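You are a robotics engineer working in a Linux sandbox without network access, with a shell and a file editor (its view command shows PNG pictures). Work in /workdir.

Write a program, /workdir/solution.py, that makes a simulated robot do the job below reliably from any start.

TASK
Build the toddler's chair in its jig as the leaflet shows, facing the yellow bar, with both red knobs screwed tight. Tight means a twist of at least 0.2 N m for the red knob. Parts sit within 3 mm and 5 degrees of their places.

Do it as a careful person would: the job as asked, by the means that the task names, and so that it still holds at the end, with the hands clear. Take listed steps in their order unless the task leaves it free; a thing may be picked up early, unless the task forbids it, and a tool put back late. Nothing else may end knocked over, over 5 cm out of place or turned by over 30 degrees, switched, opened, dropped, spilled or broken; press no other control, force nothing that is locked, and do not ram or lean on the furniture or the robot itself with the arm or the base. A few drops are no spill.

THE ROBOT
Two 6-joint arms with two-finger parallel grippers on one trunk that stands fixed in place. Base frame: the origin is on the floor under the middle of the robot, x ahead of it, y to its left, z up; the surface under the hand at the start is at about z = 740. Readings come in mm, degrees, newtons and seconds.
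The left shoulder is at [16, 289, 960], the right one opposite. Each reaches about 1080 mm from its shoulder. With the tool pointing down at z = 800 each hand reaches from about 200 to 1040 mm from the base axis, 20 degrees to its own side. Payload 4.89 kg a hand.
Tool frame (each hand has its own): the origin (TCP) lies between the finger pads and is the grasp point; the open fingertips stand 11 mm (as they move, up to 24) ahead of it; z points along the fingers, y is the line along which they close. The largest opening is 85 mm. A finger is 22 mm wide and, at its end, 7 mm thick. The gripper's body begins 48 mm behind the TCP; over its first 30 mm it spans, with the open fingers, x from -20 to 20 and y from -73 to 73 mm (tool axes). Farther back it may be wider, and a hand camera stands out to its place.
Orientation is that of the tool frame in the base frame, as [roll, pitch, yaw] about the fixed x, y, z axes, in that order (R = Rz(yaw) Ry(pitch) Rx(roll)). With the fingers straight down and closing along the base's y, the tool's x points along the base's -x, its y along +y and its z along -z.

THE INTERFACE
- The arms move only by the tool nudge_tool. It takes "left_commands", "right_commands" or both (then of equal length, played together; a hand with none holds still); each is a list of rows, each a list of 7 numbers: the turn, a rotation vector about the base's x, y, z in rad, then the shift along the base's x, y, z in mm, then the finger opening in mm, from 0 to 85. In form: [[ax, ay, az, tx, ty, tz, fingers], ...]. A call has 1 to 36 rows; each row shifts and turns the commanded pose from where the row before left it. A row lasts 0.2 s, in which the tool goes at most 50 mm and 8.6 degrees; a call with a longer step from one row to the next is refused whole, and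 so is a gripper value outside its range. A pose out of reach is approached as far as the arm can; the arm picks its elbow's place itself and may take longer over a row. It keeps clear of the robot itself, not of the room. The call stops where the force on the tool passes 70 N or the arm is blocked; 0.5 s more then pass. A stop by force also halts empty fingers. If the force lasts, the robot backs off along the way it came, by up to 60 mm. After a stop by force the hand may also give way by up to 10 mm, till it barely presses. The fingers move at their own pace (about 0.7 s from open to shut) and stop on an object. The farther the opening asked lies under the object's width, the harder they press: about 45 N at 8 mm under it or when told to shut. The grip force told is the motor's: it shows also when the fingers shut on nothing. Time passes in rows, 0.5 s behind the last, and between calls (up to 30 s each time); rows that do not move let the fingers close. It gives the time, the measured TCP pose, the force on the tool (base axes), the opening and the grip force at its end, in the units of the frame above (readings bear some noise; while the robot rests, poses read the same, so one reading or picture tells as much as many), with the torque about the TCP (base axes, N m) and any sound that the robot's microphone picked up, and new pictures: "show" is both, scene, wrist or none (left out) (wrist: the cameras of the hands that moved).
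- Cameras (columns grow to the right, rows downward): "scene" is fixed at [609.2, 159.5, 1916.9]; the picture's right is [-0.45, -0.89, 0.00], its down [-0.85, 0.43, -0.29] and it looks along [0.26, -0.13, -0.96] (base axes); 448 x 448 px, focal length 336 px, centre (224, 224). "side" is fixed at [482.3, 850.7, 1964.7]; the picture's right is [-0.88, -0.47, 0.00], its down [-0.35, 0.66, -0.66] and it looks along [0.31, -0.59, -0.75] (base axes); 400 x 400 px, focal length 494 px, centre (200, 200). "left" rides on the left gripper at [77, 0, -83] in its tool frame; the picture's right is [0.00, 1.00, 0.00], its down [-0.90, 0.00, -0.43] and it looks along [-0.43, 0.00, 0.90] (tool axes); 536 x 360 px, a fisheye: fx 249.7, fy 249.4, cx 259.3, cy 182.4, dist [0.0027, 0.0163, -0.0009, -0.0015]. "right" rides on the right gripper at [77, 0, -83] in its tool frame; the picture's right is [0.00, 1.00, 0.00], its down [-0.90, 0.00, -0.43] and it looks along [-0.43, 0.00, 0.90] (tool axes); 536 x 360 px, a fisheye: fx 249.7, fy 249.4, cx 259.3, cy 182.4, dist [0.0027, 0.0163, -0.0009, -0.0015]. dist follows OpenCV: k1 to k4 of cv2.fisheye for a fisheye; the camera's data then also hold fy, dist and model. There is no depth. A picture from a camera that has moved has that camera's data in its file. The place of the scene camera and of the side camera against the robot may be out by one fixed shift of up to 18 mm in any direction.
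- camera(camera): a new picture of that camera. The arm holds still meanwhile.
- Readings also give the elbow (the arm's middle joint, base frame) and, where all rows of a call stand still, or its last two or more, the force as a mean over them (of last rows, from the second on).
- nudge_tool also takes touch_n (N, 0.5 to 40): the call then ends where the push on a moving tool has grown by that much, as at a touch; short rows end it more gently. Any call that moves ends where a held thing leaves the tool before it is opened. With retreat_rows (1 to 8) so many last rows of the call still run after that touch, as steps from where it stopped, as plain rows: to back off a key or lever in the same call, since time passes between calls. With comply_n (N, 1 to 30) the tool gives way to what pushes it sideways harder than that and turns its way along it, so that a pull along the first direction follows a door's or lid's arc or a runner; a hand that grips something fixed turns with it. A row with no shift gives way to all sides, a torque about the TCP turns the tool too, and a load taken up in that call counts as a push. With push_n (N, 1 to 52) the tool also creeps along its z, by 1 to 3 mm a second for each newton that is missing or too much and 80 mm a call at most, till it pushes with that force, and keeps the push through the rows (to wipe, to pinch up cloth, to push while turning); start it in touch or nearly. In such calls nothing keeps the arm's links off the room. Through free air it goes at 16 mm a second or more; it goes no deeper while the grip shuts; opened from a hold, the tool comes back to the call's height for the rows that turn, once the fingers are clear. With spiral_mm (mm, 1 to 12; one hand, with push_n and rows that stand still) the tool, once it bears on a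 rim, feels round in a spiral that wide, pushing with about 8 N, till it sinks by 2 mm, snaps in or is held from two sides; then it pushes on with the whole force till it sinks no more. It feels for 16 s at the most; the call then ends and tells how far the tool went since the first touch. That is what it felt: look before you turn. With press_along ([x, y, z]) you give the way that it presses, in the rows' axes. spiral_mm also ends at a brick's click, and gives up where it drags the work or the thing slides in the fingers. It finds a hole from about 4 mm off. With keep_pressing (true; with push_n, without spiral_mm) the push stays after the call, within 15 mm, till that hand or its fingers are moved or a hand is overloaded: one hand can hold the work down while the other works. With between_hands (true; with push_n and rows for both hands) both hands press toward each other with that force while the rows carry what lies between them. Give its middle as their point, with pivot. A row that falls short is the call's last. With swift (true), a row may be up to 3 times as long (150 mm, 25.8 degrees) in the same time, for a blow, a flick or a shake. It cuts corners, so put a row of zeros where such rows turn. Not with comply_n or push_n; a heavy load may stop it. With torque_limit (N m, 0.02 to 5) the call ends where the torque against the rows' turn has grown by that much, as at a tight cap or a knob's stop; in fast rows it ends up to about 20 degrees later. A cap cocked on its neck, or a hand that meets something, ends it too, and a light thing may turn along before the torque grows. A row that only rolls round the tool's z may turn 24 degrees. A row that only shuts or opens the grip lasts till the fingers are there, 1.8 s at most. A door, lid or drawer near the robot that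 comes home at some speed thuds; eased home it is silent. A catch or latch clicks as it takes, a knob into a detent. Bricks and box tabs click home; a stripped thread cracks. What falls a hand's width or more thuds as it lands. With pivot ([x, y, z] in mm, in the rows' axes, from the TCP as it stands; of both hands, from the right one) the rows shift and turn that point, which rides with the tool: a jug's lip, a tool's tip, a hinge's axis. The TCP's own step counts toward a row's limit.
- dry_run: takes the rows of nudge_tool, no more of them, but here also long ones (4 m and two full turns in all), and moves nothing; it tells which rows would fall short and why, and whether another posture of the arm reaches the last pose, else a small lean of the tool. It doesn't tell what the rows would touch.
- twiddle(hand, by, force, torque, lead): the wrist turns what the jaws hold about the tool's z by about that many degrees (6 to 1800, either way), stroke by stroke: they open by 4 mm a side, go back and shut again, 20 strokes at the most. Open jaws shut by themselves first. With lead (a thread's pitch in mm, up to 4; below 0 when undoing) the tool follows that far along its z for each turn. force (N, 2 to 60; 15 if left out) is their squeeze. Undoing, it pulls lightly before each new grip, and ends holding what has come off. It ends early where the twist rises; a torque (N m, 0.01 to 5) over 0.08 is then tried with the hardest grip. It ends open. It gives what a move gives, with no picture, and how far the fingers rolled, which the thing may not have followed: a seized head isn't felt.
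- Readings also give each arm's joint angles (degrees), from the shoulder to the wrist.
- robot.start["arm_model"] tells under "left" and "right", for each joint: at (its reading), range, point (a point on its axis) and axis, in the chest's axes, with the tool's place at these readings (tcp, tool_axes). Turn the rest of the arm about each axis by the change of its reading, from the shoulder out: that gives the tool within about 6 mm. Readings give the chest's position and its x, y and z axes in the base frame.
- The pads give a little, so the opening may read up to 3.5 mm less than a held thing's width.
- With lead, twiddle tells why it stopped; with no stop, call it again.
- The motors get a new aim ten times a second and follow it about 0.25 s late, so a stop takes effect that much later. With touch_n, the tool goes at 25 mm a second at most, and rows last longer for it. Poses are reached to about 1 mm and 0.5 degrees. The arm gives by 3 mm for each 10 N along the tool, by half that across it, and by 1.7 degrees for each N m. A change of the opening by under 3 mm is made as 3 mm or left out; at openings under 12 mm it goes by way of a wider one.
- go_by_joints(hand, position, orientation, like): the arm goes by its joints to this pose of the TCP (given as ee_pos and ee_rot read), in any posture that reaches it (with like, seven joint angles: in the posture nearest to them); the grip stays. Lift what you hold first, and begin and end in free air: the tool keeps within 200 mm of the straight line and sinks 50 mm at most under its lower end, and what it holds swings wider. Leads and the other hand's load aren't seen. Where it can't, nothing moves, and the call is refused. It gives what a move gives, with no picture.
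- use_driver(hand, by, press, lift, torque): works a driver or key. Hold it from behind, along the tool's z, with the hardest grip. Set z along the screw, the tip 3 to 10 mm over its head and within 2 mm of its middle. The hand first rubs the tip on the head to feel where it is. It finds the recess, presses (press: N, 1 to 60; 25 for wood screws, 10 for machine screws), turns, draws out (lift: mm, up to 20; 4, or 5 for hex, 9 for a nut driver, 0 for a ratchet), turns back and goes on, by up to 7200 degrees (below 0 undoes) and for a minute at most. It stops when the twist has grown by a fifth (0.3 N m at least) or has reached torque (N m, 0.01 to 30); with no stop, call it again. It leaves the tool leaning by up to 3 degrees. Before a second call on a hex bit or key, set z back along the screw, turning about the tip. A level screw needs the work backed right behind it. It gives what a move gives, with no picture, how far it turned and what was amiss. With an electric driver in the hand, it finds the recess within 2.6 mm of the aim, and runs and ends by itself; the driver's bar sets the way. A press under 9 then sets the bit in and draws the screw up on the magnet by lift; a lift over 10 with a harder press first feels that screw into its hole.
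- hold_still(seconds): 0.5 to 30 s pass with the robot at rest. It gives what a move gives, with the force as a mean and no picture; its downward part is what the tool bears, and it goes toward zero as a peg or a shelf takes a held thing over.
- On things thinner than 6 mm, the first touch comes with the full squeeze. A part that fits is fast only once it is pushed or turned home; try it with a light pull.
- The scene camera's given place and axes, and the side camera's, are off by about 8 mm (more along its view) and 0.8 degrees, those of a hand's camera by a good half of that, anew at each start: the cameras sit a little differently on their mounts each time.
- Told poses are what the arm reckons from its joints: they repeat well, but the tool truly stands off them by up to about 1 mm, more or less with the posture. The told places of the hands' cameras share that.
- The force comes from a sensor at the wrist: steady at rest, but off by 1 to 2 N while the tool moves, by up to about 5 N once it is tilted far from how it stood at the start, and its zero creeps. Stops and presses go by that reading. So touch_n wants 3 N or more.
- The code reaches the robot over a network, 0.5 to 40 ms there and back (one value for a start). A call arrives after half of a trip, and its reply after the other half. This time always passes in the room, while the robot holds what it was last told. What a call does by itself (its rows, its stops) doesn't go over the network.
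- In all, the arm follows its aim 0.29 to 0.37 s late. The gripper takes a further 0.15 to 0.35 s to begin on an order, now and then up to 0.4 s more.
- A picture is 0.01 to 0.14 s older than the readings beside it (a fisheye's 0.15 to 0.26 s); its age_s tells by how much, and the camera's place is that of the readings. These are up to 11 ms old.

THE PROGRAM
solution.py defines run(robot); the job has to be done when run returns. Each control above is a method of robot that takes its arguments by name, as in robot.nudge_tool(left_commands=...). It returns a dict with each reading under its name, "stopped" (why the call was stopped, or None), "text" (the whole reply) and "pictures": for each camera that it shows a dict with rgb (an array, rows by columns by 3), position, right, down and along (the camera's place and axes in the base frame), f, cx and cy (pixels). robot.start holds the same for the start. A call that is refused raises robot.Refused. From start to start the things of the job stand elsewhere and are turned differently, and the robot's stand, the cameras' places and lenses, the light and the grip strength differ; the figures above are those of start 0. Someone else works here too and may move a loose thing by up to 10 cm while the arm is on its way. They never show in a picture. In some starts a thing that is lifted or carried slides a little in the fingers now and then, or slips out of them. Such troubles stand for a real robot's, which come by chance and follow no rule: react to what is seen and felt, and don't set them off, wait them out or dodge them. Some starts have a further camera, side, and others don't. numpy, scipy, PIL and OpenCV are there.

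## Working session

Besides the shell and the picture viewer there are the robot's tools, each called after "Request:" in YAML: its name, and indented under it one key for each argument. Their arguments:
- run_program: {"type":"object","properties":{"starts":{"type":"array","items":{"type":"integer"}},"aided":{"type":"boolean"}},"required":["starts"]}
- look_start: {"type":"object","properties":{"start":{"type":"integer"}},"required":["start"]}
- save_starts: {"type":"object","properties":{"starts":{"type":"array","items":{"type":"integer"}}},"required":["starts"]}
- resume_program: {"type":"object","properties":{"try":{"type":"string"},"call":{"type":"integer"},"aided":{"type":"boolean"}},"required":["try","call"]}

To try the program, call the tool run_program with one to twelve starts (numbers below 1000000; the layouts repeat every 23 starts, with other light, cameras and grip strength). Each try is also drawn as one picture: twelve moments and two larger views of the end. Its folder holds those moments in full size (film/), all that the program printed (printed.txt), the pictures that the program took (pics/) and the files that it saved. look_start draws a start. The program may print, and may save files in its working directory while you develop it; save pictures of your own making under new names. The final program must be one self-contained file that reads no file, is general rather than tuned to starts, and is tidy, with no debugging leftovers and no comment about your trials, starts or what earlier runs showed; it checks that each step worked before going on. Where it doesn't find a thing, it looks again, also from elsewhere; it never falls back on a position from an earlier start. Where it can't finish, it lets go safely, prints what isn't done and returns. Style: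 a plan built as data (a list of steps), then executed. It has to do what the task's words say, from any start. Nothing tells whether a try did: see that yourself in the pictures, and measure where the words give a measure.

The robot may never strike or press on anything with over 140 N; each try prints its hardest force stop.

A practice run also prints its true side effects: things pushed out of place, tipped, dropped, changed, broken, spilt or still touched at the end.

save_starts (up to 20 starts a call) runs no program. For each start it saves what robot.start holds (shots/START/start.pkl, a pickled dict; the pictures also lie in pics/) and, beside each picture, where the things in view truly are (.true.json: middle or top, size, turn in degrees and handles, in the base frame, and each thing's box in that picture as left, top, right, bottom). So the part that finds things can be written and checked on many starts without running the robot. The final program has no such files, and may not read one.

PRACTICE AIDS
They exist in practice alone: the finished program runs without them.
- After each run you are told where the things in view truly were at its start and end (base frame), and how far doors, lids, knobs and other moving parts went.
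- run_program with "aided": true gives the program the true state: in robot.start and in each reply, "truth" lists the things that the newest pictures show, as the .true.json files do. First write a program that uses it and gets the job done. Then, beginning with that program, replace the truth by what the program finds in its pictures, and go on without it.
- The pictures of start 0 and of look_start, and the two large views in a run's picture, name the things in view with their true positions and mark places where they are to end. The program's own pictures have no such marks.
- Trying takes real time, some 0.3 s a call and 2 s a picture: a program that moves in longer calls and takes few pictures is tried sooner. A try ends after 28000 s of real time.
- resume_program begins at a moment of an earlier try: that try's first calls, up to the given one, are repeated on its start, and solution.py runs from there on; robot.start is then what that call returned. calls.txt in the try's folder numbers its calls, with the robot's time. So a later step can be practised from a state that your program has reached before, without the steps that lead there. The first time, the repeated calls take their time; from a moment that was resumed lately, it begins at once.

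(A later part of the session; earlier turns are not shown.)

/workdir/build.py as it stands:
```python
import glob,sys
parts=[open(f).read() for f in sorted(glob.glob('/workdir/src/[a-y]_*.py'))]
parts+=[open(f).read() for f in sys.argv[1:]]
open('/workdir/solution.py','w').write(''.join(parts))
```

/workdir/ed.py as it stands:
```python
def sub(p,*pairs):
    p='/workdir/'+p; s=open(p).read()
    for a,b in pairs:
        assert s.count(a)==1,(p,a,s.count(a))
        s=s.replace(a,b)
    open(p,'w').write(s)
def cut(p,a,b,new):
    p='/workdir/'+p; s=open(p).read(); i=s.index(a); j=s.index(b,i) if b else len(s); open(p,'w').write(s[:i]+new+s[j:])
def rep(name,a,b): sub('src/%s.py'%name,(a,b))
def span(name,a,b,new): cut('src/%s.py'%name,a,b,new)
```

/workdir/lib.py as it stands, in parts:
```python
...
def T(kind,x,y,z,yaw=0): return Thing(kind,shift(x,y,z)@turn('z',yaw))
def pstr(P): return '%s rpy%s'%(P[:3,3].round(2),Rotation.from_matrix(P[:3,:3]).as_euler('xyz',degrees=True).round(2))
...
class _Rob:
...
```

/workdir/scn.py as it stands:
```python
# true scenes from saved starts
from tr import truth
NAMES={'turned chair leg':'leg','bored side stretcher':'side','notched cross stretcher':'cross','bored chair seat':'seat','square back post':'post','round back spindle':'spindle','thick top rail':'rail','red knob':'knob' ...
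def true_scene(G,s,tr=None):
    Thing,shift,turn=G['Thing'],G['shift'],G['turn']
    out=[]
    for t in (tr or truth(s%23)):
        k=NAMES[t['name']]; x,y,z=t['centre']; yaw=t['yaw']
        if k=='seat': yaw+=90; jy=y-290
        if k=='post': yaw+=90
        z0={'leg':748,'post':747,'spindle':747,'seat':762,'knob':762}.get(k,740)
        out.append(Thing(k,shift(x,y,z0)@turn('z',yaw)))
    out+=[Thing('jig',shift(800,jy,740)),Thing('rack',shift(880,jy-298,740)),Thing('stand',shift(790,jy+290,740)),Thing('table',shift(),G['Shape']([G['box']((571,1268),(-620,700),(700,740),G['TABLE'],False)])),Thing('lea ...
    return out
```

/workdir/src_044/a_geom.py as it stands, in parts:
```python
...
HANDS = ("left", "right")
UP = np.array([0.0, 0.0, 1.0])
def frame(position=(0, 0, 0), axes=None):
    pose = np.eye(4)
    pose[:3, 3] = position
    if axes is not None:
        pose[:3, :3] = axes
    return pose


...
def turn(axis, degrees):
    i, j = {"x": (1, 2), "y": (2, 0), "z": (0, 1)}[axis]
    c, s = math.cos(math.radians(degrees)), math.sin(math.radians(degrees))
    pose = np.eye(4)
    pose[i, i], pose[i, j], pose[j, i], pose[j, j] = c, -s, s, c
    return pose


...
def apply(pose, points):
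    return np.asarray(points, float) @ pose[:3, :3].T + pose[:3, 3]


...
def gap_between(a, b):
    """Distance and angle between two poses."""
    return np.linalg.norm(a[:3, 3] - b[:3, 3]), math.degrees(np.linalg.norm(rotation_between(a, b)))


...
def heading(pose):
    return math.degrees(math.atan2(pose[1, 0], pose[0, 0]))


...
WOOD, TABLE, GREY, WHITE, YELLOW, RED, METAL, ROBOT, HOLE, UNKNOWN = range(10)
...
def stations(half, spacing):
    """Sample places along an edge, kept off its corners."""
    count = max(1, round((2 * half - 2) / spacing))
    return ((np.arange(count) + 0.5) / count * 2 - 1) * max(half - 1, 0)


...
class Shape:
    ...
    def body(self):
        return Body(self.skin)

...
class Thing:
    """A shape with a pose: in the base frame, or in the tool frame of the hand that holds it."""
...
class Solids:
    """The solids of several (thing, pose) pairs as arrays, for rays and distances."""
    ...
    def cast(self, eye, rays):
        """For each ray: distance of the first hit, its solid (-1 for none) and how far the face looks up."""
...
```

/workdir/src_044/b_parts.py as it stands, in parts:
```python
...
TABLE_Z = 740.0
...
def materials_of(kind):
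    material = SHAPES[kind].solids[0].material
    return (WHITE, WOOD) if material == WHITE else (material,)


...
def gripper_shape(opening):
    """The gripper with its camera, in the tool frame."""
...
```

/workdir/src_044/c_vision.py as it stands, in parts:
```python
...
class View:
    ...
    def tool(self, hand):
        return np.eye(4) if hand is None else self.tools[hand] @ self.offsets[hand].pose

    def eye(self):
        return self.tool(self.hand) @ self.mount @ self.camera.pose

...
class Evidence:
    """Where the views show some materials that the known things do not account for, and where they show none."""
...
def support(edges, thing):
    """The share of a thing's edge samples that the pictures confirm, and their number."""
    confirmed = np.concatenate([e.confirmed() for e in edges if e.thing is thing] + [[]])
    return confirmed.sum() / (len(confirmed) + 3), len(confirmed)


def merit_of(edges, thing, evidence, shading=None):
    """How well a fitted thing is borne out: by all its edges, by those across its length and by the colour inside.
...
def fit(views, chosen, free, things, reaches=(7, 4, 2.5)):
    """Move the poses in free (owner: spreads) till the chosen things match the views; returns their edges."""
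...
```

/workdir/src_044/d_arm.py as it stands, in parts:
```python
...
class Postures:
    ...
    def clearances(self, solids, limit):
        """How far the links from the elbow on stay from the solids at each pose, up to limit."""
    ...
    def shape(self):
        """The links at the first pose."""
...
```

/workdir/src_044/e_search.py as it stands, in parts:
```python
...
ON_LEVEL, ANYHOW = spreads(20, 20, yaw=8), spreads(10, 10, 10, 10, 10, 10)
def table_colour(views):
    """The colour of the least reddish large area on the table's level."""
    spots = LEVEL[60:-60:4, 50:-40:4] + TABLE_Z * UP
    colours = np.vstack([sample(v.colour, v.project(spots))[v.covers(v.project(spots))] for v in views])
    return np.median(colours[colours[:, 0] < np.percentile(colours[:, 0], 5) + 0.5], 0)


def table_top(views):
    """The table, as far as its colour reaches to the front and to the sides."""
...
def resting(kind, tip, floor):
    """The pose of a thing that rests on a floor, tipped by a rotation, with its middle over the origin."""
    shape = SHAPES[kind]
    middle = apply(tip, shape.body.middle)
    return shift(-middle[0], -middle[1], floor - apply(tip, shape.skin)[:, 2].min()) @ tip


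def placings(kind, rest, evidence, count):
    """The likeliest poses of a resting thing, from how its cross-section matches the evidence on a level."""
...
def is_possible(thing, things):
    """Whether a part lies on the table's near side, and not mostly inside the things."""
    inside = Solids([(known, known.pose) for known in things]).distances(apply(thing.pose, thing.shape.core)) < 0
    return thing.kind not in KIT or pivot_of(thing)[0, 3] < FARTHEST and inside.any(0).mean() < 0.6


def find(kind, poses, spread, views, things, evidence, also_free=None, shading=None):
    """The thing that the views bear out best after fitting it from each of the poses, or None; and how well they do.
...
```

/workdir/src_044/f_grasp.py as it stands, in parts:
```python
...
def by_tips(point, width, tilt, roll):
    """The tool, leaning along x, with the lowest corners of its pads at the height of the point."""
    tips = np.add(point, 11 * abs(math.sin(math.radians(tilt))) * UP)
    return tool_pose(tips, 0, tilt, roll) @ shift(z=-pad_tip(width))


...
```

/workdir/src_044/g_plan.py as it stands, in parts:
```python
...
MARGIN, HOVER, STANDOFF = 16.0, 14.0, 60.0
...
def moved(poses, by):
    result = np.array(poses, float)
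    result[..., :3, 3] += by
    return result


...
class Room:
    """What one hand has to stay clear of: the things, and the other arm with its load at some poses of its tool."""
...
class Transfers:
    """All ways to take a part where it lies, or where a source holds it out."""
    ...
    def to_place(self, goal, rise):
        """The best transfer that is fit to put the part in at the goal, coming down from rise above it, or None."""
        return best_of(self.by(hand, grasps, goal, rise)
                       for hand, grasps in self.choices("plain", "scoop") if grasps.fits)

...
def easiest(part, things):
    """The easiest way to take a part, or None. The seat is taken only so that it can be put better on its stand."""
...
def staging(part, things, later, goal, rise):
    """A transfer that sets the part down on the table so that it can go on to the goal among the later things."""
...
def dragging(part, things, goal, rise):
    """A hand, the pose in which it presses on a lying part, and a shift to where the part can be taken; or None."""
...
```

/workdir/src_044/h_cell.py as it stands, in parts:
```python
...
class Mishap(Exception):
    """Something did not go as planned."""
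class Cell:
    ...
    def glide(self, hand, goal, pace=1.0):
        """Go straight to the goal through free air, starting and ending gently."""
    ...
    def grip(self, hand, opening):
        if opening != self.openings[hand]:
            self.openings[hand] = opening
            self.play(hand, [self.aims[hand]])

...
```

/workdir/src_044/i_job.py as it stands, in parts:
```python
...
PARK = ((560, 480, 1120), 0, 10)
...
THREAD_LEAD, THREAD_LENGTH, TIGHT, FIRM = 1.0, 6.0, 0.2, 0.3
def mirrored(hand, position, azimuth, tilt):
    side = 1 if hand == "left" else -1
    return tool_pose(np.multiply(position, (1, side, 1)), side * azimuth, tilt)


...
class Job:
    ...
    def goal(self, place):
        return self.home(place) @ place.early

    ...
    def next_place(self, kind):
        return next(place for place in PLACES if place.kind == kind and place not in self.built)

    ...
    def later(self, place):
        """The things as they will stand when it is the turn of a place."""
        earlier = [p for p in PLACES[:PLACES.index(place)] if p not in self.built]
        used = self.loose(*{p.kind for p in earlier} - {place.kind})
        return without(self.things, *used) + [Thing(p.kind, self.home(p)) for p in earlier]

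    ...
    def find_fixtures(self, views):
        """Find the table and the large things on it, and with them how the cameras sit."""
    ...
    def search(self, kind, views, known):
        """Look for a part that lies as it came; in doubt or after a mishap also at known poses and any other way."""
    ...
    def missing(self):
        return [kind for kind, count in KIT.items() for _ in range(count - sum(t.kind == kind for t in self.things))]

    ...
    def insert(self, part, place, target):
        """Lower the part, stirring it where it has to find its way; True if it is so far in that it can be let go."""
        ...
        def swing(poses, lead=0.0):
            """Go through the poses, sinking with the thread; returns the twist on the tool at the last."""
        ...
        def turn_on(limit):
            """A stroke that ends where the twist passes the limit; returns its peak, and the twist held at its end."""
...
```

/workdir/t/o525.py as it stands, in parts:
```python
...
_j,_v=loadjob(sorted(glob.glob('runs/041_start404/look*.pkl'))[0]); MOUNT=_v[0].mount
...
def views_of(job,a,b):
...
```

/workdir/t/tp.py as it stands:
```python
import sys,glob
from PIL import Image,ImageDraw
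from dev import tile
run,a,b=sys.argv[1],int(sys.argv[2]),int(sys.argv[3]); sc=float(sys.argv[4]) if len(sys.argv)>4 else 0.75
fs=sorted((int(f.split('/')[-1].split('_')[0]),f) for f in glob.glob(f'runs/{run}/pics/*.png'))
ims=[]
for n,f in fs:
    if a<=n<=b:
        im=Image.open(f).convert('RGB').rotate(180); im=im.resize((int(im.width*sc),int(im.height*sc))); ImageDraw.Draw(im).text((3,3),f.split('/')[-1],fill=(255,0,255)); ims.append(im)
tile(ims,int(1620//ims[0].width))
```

View /workdir/v/a.png

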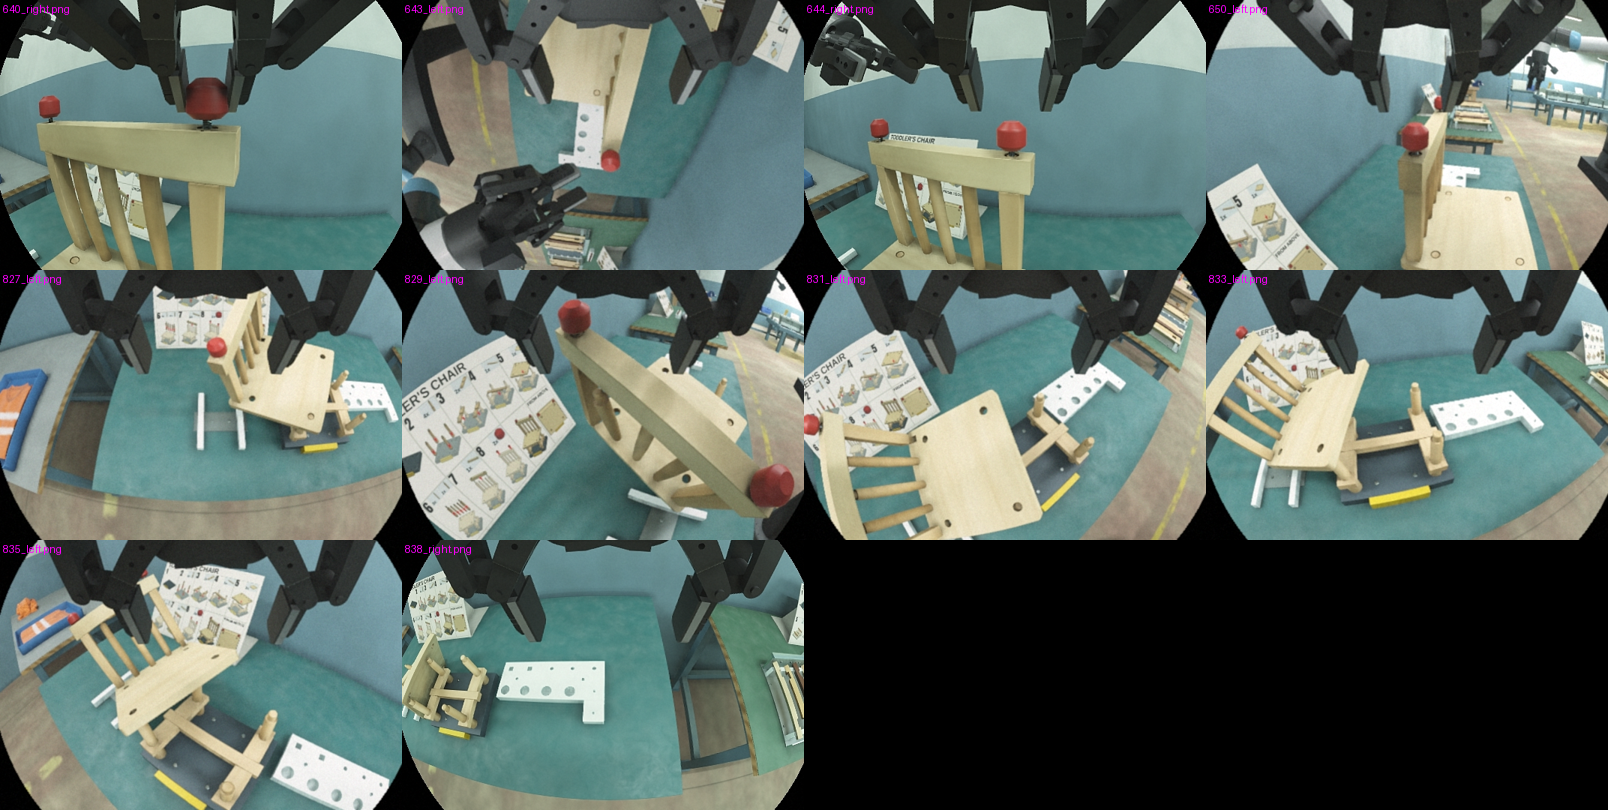

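View /workdir/v/b.png

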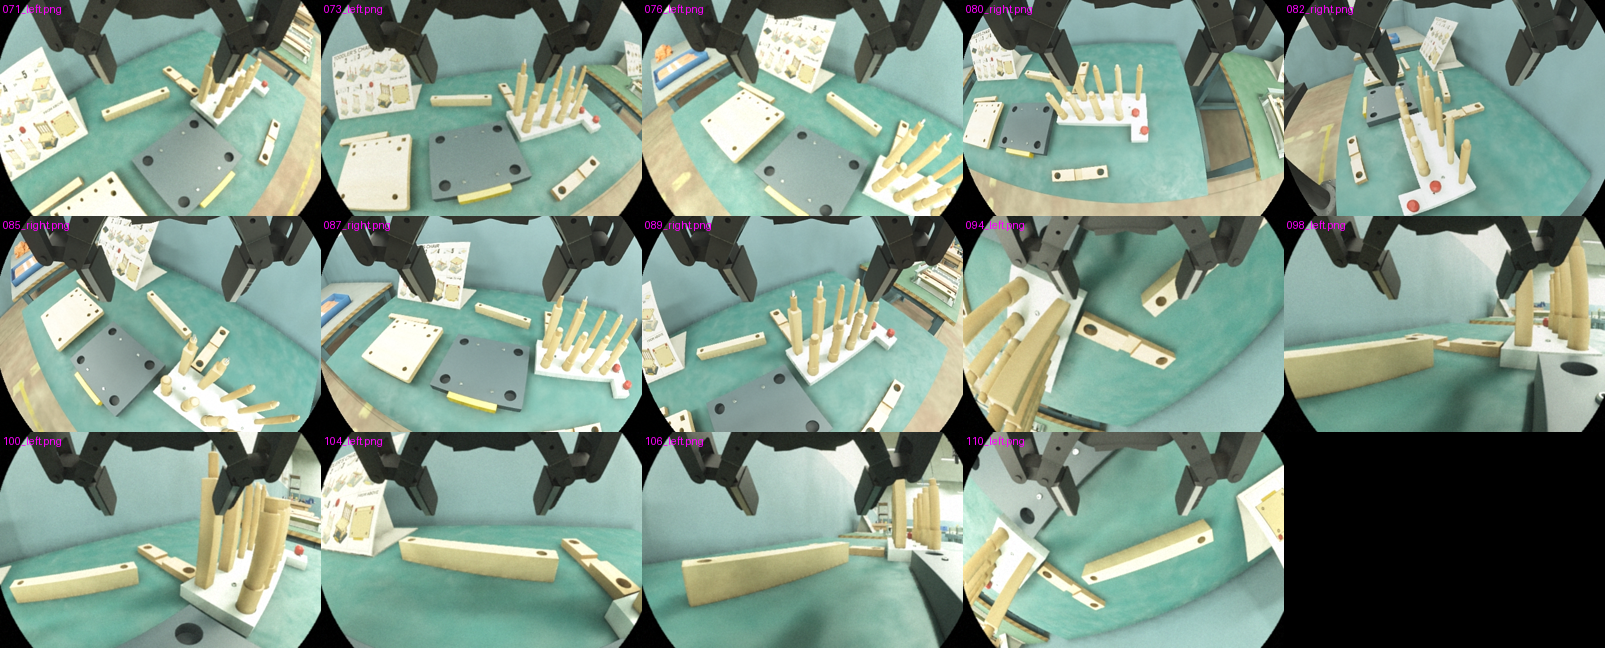

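```bash
cd /workdir && cat > /tmp/e1.py <<'E'
from ed import rep
rep('i_job','''        idle, margin = [swing([station]) for station in stations[::-1]][::-1], 0.08
        for _ in range(5000 // (15 * (len(stations) - 1))):
            highest, lasting = turn_on(TIGHT + margin)
            if lasting > TIGHT + margin:
                break
            if highest > TIGHT:
                margin = max(margin - 0.01, 0.02)
        else:
            raise Mishap("the knob does not get tight")
        for _ in range(8):
            if turn_on(FIRM)[1] > FIRM:
                break
        self.tight.add(place)
        cell.glide(hand, moved(cell.tool(hand), STANDOFF * ways[0]), 0.5)
''','''        idle, margin = [swing([station]) for station in stations[::-1]][::-1], 0.08
        try:
            for _ in range(5000 // (15 * (len(stations) - 1))):
                highest, lasting = turn_on(TIGHT + margin)
                if lasting > TIGHT + margin:
                    break
                if highest > TIGHT:
                    margin = max(margin - 0.01, 0.02)
            else:
                raise Mishap("the knob does not get tight")
            for _ in range(8):
                if turn_on(FIRM)[1] > FIRM:
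                    break
            self.tight.add(place)
        finally:
            cell.grip(hand, opening)
            nearest = np.argmin([gap_between(cell.tool(hand), knob.pose @ station)[1] for station in stations])
            cell.glide(hand, moved(cell.tool(hand), STANDOFF * ways[nearest]), 0.5)
''')
rep('i_job','''                cell.grip(hand, opening)
                raise Mishap("the fingers missed the knob")
            is_near''','''                raise Mishap("the fingers missed the knob")
            is_near''')
E
PYTHONPATH=/workdir python /tmp/e1.py
cat > t/o610.py <<'E'
import sys; sys.path.insert(0,'t')
import o525
from o525 import *
from lib import _Rob
o525.FILES={int(f.split('/')[-1].split('_')[0]):f for f in glob.glob('runs/045_start610/pics/*_left.png')+glob.glob('runs/045_start610/pics/*_right.png')}
def fresh():
    r=_Rob(); r.start=dict(o525._j.cell.reply)
    for h in HANDS:
        P=mirrored(h,*PARK); r.start[h+'_ee_pos']=P[:3,3]; r.start[h+'_ee_rot']=Rotation.from_matrix(P[:3,:3]).as_euler('xyz',degrees=True); r.start[h+'_finger_gap']=85
    return Job(r)
if sys.argv[1]=='seat':
    import lib
    for a,b in((5,31),(35,60)):
        job=fresh(); V=views_of(job,a,b); print(len(V))
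        for hand, camera in job.cell.cameras.items(): camera.table_colour = table_colour([v for v in V if v.hand == hand])
        things=[table_top(V)]; ev=Evidence(V,things,materials_of('seat')); P=placings('seat',resting('seat',np.eye(4),TABLE_Z+22),ev,6); print([p[:3,3].round() for p in P],flush=True)
        for p in P[:3]:
            t=Thing('seat',p); E=fit(V,[t],{t:ON_LEVEL},things+[t],(16,10,6,4,2.5)); print(pstr(t.pose),support(E,t),merit_of(E,t,ev),is_possible(t,things),flush=True)
else:
    job=fresh(); job.find_fixtures(views_of(job,65,89)); rail=T('rail',1111,91,740,-106)
    job.things+=[rail,T('side',650,-195,740,-79),T('side',1038,-142,740,179),T('cross',935,439,740,-88)]
    place=job.next_place('rail'); t=time.time()
    for pose in (T('rail',1111,91,740,-106).pose,T('rail',1048,51,740,-104).pose):
        rail.pose=pose; later=job.later(place)
        f=lambda tr:tr and (tr.hand,tr.grasps.style,round(tr.score,1))
        print('direct',f(Transfers(rail,later).to_place(job.goal(place),place.rise)),'easy later',f(easiest(rail,later)),'easy now',f(easiest(rail,job.things)),time.time()-t,flush=True)
        print('stage',f(staging(rail,job.things,later,job.goal(place),place.rise)),time.time()-t,flush=True)
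        d=dragging(rail,job.things,job.goal(place),place.rise); print('drag',d and (d[0],d[2].round()),time.time()-t,flush=True)
E
timeout 70 ./py t/o610.py seat > /tmp/a.txt 2>&1 & timeout 70 ./py t/o610.py rail > /tmp/b.txt 2>&1; wait; cat /tmp/a.txt /tmp/b.txt; ./py t/tp.py 045_start610 112 172 0.6; grep -n "def presses" -A16 src/*.py
```

```text
10
[array([1173.,  336.,  762.]), array([1173.,  336.,  762.]), array([1158.,  327.,  762.]), array([1158.,  327.,  762.]), array([ 924., -219.,  762.]), array([ 924., -219.,  762.])]
[1170.28  327.97  762.  ] rpy[  0.     0.   173.74] (np.float64(0.08685015290519878), 1632) 0.09816563464990101 False
[1173.9   323.76  762.  ] rpy[ 0.    0.   -8.45] (np.float64(0.0927367055771725), 1539) 0.10995722387094234 False
[1134.23  321.33  762.  ] rpy[ 0.    0.   66.95] (np.float64(0.06464124111182935), 1544) 0.005520857855054934 True
10
[array([1152.,  330.,  762.]), array([1152.,  330.,  762.]), array([1152.,  327.,  762.]), array([1152.,  327.,  762.]), array([ 921., -213.,  762.]), array([ 921., -213.,  762.])]
[1142.97  325.05  762.  ] rpy[  0.     0.   161.02] (np.float64(0.08706166868198308), 1651) 0.048867000842003114 True
[1152.98  317.47  762.  ] rpy[  0.    0.  -13.5] (np.float64(0.07896440129449839), 1542) 0.06296000674538013 True
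[1131.91  323.43  762.  ] rpy[ 0.    0.   63.77] (np.float64(0.07837837837837838), 1477) 0.026321077808133198 True
direct None easy later None easy now None 0.38750243186950684
stage None 0.45554542541503906
drag None 13.624913930892944
direct None easy later ('right', 'rough', np.float64(-3.2)) easy now ('left', 'rough', np.float64(-4.2)) 14.36618947982788
stage ('left', 'rough', np.float64(-0.6)) 21.287649154663086
drag ('left', array([-100.,  173.,    0.])) 45.762742042541504
src/g_plan.py:338:def presses(part):
src/g_plan.py-339-    """Poses of the tool with its shut fingertips on top of a part, and how awkward each is."""
src/g_plan.py-340-    own, poses, costs = Solids([(part, part.pose)]), [], []
src/g_plan.py-341-    for along in (0, 25, -25, 60, -60):
src/g_plan.py-342-        above = apply(part.pose, part.shape.body.middle + along * part.shape.axis) + 200 * UP
src/g_plan.py-343-        top = above - min(own.cast(above, -UP[None])[0][0], 400) * UP
src/g_plan.py-344-        for azimuth, tilt, roll in itertools.product(range(0, 360, 15), (15, 30, 45, 55, 64), (0, 180)):
src/g_plan.py-345-            poses.append(frame(top) @ turn("z", azimuth) @ by_tips((0, 0, 0), 0, tilt, roll))
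src/g_plan.py-346-            costs.append(abs(along) / 40 + tilt / 60 + roll / 900)
src/g_plan.py-347-    on_top = np.abs(own.clearances(gripper_shape(0).body, moved(poses, 3 * UP), 6) - 3) < 2
src/g_plan.py-348-    return np.array(poses)[on_top], np.array(costs)[on_top]
src/g_plan.py-349-
src/g_plan.py-350-
src/g_plan.py-351-def dragging(part, things, goal, rise):
src/g_plan.py-352-    """A hand, the pose in which it presses on a lying part, and a shift to where the part can be taken; or None."""
src/g_plan.py-353-    others, table, options = without(things, part), first(things, "table"), []
src/g_plan.py-354-    if part.kind == "knob" or is_pinned(part, others):
```

View /workdir/v/a.png

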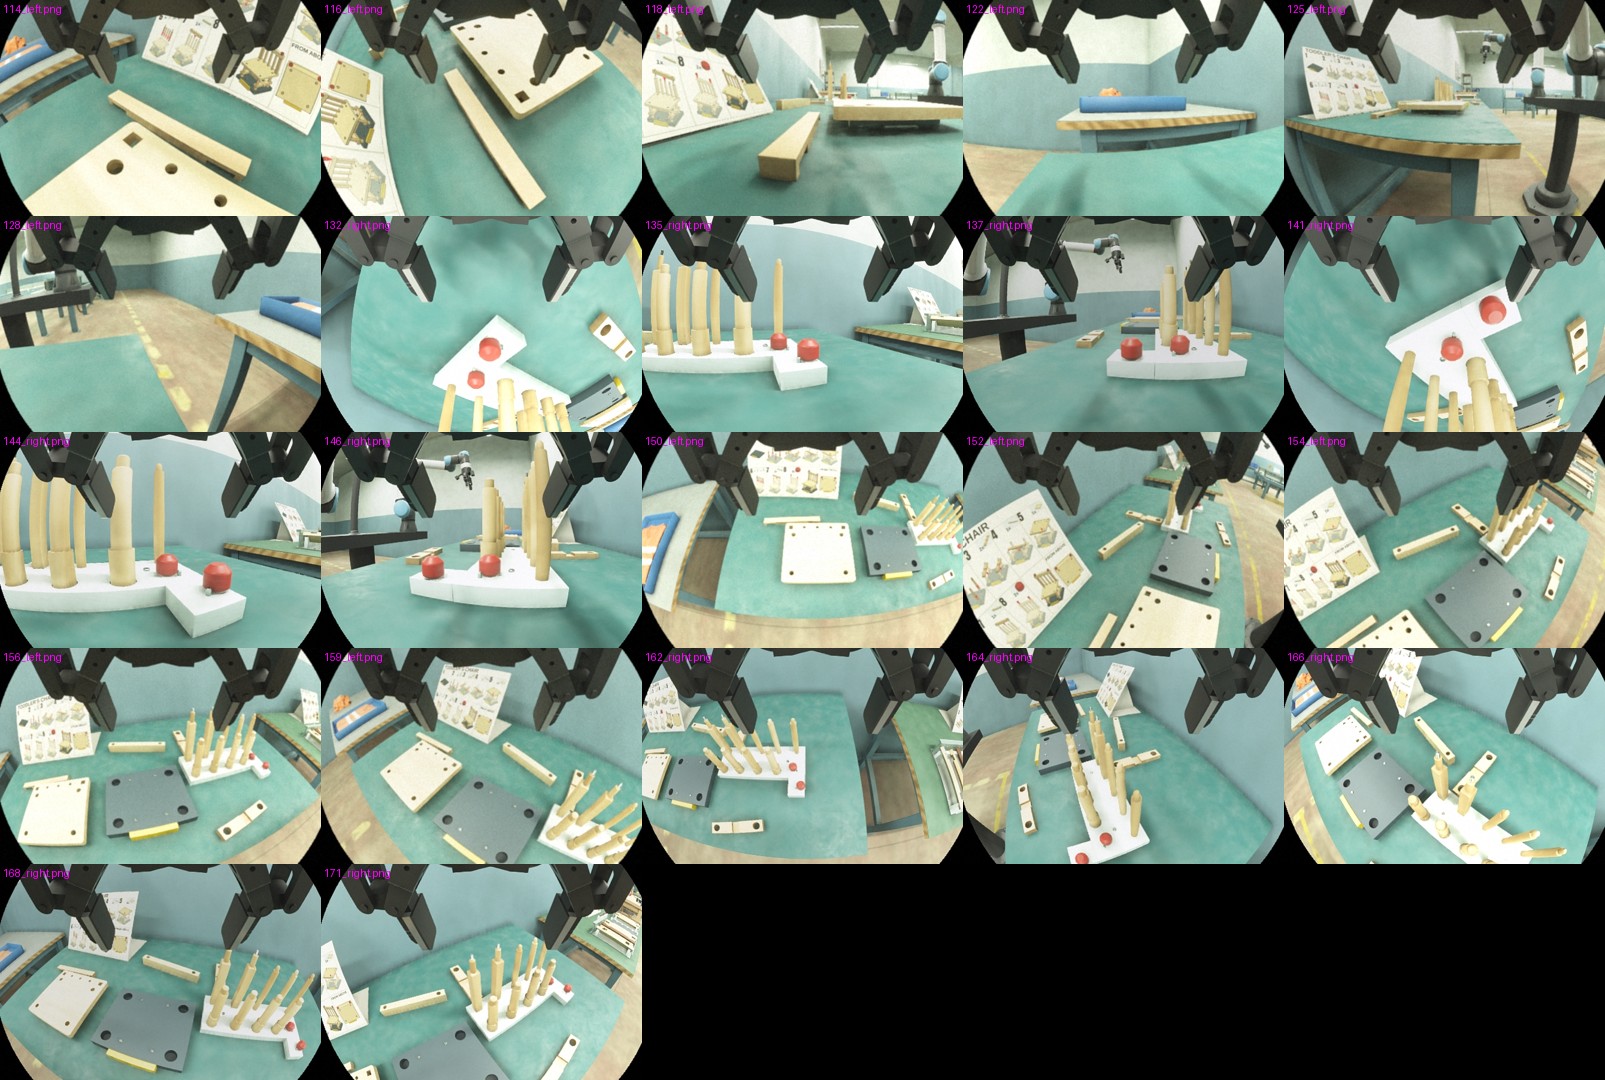

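```bash
cd /workdir && cat > /tmp/e2.py <<'E'
from ed import rep
rep('i_job','''            evidence = Evidence(views, things, materials_of(kind))
            poses = placings(kind, resting(kind, np.eye(4), floor), evidence, 6)
            thing, _ = find(kind, poses, ON_LEVEL, views, things, evidence, {} if kind == "leaflet" else mounts)
            if thing:
                things.append(thing)
            elif kind != "leaflet":
                raise Mishap(f"the {kind} was not found")
''','''            usual, free = resting(kind, np.eye(4), floor), {} if kind == "leaflet" else mounts
            for materials in (materials_of(kind), (WHITE, WOOD)):  # in bright light, wood looks white
                evidence = Evidence(views, things, materials)
                thing, _ = find(kind, placings(kind, usual, evidence, 6), ON_LEVEL, views, things, evidence, free)
                if thing or kind != "seat":
                    break
            if thing:
                things.append(thing)
            elif kind != "leaflet":
                raise Mishap(f"the {kind} was not found")
''')
E
PYTHONPATH=/workdir python /tmp/e2.py
cat > t/o610b.py <<'E'
import sys; sys.path.insert(0,'t')
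mode=sys.argv[1]
src=open('t/o610.py').read(); exec(src[:src.index("if sys.argv[1]")])
if mode=='seat':
    for a,b in((5,31),(35,60)):
        job=fresh(); V=views_of(job,a,b)
        try: job.find_fixtures(V); print([(t.kind,t.pose[:3,3].round(),round(heading(t.pose))) for t in job.things if t.kind in('seat','jig','rack','leaflet')],flush=True)
        except Mishap as m: print(m,flush=True); continue
        if a==5:
            for kind in job.missing():
                r=job.search(kind,V,[]); print(kind,r and pstr(r.pose),flush=True); job.things+=filter(None,[r])
else:
    job=fresh(); job.find_fixtures(views_of(job,65,89)); part=T('rail',1111,91,740,-106)
    others=job.things+[T('side',650,-195,740,-79),T('side',1038,-142,740,179),T('cross',935,439,740,-88)]
    rooms=[Room(h,others) for h in HANDS]; own=Solids([(part,part.pose)])
    for along in (0,60,-60,80,-80,108,-108):
        above=apply(part.pose,part.shape.body.middle+along*part.shape.axis)+200*UP; top=above-min(own.cast(above,-UP[None])[0][0],400)*UP
        for tilt in (45,55,64,72,80):
            poses=np.array([frame(top)@turn('z',az)@by_tips((0,0,0),0,tilt,roll) for az in range(0,360,15) for roll in (0,180)])
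            on=np.abs(own.clearances(gripper_shape(0).body,moved(poses,3*UP),6)-3)<2
            print(along,top.round(),tilt,on.sum(),[int((on&(np.min([r.clearances(moved(poses,u*UP),0,spare=3) for u in (0,20,40)],0)>3)).sum()) for r in rooms])
E
timeout 75 ./py t/o610b.py seat > /tmp/a.txt 2>&1 & timeout 75 ./py t/o610b.py rail > /tmp/b.txt 2>&1; wait; cat /tmp/a.txt /tmp/b.txt; cat src/d_arm.py | sed -n 1,63p
```

```text
[('seat', array([789., 340., 762.]), 0), ('jig', array([799.,  49., 740.]), 0), ('leaflet', array([1082.,  453.,  740.]), -4), ('rack', array([ 879., -249.,  740.]), 0)]
side [1036.35 -143.83  740.  ] rpy[  0.     0.   178.44]
side [ 649.02 -196.1   740.  ] rpy[  0.     0.   100.55]
cross [934.68 439.65 740.  ] rpy[ 0.    0.   91.83]
rail [1047.95   49.77  740.  ] rpy[ 0.    0.   75.53]
knob [ 852.67 -370.71  762.  ] rpy[0.   0.   0.58]
knob [ 790.15 -397.61  762.  ] rpy[ 0.  0. -0.]
[('seat', array([789., 340., 762.]), 0), ('jig', array([799.,  49., 740.]), 0), ('leaflet', array([1082.,  452.,  740.]), -4), ('rack', array([ 879., -250.,  740.]), 0)]
0 [1111.   91.  774.] 45 48 [0, 0]
0 [1111.   91.  774.] 55 48 [0, 0]
0 [1111.   91.  774.] 64 48 [0, 0]
0 [1111.   91.  774.] 72 48 [0, 0]
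0 [1111.   91.  774.] 80 44 [0, 0]
60 [1094.   33.  774.] 45 48 [0, 0]
60 [1094.   33.  774.] 55 47 [0, 0]
60 [1094.   33.  774.] 64 47 [0, 0]
60 [1094.   33.  774.] 72 45 [0, 0]
60 [1094.   33.  774.] 80 45 [0, 0]
-60 [1128.  149.  774.] 45 48 [0, 0]
-60 [1128.  149.  774.] 55 47 [0, 0]
-60 [1128.  149.  774.] 64 47 [0, 0]
-60 [1128.  149.  774.] 72 45 [0, 0]
-60 [1128.  149.  774.] 80 45 [0, 0]
80 [1089.   14.  774.] 45 48 [0, 0]
80 [1089.   14.  774.] 55 47 [0, 0]
80 [1089.   14.  774.] 64 47 [0, 0]
80 [1089.   14.  774.] 72 45 [0, 0]
80 [1089.   14.  774.] 80 45 [0, 0]
-80 [1133.  168.  774.] 45 48 [0, 0]
-80 [1133.  168.  774.] 55 47 [0, 0]
-80 [1133.  168.  774.] 64 47 [0, 0]
-80 [1133.  168.  774.] 72 45 [0, 0]
-80 [1133.  168.  774.] 80 45 [0, 0]
108 [1081.  -13.  774.] 45 48 [0, 0]
108 [1081.  -13.  774.] 55 47 [0, 0]
108 [1081.  -13.  774.] 64 47 [0, 0]
108 [1081.  -13.  774.] 72 45 [0, 0]
108 [1081.  -13.  774.] 80 45 [0, 0]
-108 [1141.  195.  774.] 45 48 [0, 0]
-108 [1141.  195.  774.] 55 47 [0, 0]
-108 [1141.  195.  774.] 64 47 [0, 0]
-108 [1141.  195.  774.] 72 45 [0, 0]
-108 [1141.  195.  774.] 80 45 [0, 0]


# ---------------------------------------------------------------------------
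# The arms: where their links lie for a pose of the tool
# ---------------------------------------------------------------------------

SHOULDER = {"left": np.array([60.0, 420.0, 960.0]), "right": np.array([60.0, -420.0, 960.0])}
UPPER_ARM, FOREARM, WRIST_OFFSET, WRIST_LINK, TOOL_LENGTH = 425.0, 392.0, 134.0, 100.0, 242.0


class Postures:
    """The arm of one hand at each of several tool poses; spare is positive where the pose is within reach."""

    def __init__(self, hand, poses):
        poses = np.asarray(poses).reshape(-1, 4, 4)
        side, shoulder = (1 if hand == "left" else -1), SHOULDER[hand]
        x, z = poses[:, :3, 0], poses[:, :3, 2]
        wrist = poses[:, :3, 3] - TOOL_LENGTH * z
        out = wrist - shoulder
        radius = np.maximum(np.hypot(out[:, 0], out[:, 1]), WRIST_OFFSET + 1)
        swing = np.arctan2(out[:, 1], out[:, 0]) + side * np.arcsin(WRIST_OFFSET / radius)
        ahead = np.c_[np.cos(swing), np.sin(swing), np.zeros(len(swing))]
        normal = np.cross(UP, ahead)
        hinge = unit(np.cross(z, normal))
        bend = wrist - WRIST_LINK * hinge
        forearm_end = bend + side * WRIST_OFFSET * normal
        forward, rise = dot(forearm_end - shoulder, ahead), forearm_end[:, 2] - shoulder[2]
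        stretch = np.hypot(forward, rise)
        cosine = (stretch ** 2 + UPPER_ARM ** 2 - FOREARM ** 2) / (2 * stretch * UPPER_ARM)
        upper = np.arctan2(forward, rise) - np.arccos(np.clip(cosine, -1, 1))
        elbow = shoulder + UPPER_ARM * (np.sin(upper)[:, None] * ahead + np.cos(upper)[:, None] * UP)
        pitch = np.degrees(np.arctan2(dot(forearm_end - elbow, ahead), (forearm_end - elbow)[:, 2]) % (2 * math.pi)
                           + np.arctan2(hinge[:, 2], dot(hinge, ahead)))
        sideways = np.degrees(np.arcsin(np.clip(side * dot(z, normal), -1, 1)))
        roll = np.degrees(np.arccos(np.clip(dot(-hinge, x), -1, 1)))
        self.spare = np.min([UPPER_ARM + FOREARM - 4 - stretch, stretch - 280, radius - 260, 3 * (168 - roll),
                             4 * (54 - sideways), 4 * (72 + sideways), 3 * (pitch + 55), 3 * (269 - pitch)], 0)
        inward = -side * normal
        self.links = [(shoulder + 138 * inward, elbow + 138 * inward, 62), (elbow, elbow + 138 * inward, 62),
                      (elbow, forearm_end, 44), (forearm_end - 45 * inward, bend, 57),
                      (bend - 15 * hinge, wrist, 45), (wrist - 20 * z, wrist + 60 * z, 42)]

    def clearances(self, solids, limit):
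        """How far the links from the elbow on stay from the solids at each pose, up to limit."""
        result = np.full(len(self.spare), float(limit))
        for start, end, radius in self.links[1:]:
            length = np.linalg.norm(end[0] - start[0])
            near = (solids.distances((start + end) / 2) < length / 2 + radius + limit).any(1)
            if near.any():
                balls = start + np.linspace(0, 1, 2 + int(length / 25))[:, None, None] * (end - start)
                gaps = solids.distances(balls.reshape(-1, 3), near).min(0).reshape(balls.shape[:2])
                result = np.minimum(result, gaps.min(0) - radius)
        return result

    def shape(self):
        """The links at the first pose."""
        solids = []
        for start, end, radius in self.links:
            z, length = unit(end[0] - start[0]), np.linalg.norm(end[0] - start[0])
            x = unit(np.cross(z, (0.3, 0.5, 0.8)))
            pose = frame((start[0] + end[0]) / 2, np.c_[x, np.cross(z, x), z])
            solids.append(Solid(pose, (radius, radius, length / 2 + 0.7 * radius), ROBOT, True))
        return Shape(solids)
```

```bash
cd /workdir && python build.py && python lint.py 120 | grep -v "unused local"; python -m py_compile solution.py && cp solution.py solution_046.txt && rm -rf src_046 && cp -r src src_046; diff solution_044.txt solution.py
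```

```text
1741,1743c1741,1746
<             evidence = Evidence(views, things, materials_of(kind))
<             poses = placings(kind, resting(kind, np.eye(4), floor), evidence, 6)
<             thing, _ = find(kind, poses, ON_LEVEL, views, things, evidence, {} if kind == "leaflet" else mounts)
---
>             usual, free = resting(kind, np.eye(4), floor), {} if kind == "leaflet" else mounts
>             for materials in (materials_of(kind), (WHITE, WOOD)):  # in bright light, wood looks white
>                 evidence = Evidence(views, things, materials)
>                 thing, _ = find(kind, placings(kind, usual, evidence, 6), ON_LEVEL, views, things, evidence, free)
>                 if thing or kind != "seat":
>                     break
2253d2255
<                 cell.grip(hand, opening)
2270,2282c2272,2288
<         for _ in range(5000 // (15 * (len(stations) - 1))):
<             highest, lasting = turn_on(TIGHT + margin)
<             if lasting > TIGHT + margin:
<                 break
<             if highest > TIGHT:
<                 margin = max(margin - 0.01, 0.02)
<         else:
<             raise Mishap("the knob does not get tight")
<         for _ in range(8):
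<             if turn_on(FIRM)[1] > FIRM:
<                 break
<         self.tight.add(place)
<         cell.glide(hand, moved(cell.tool(hand), STANDOFF * ways[0]), 0.5)
---
>         try:
>             for _ in range(5000 // (15 * (len(stations) - 1))):
>                 highest, lasting = turn_on(TIGHT + margin)
>                 if lasting > TIGHT + margin:
>                     break
>                 if highest > TIGHT:
>                     margin = max(margin - 0.01, 0.02)
>             else:
>                 raise Mishap("the knob does not get tight")
>             for _ in range(8):
>                 if turn_on(FIRM)[1] > FIRM:
>                     break
>             self.tight.add(place)
>         finally:
>             cell.grip(hand, opening)
>             nearest = np.argmin([gap_between(cell.tool(hand), knob.pose @ station)[1] for station in stations])
>             cell.glide(hand, moved(cell.tool(hand), STANDOFF * ways[nearest]), 0.5)
```

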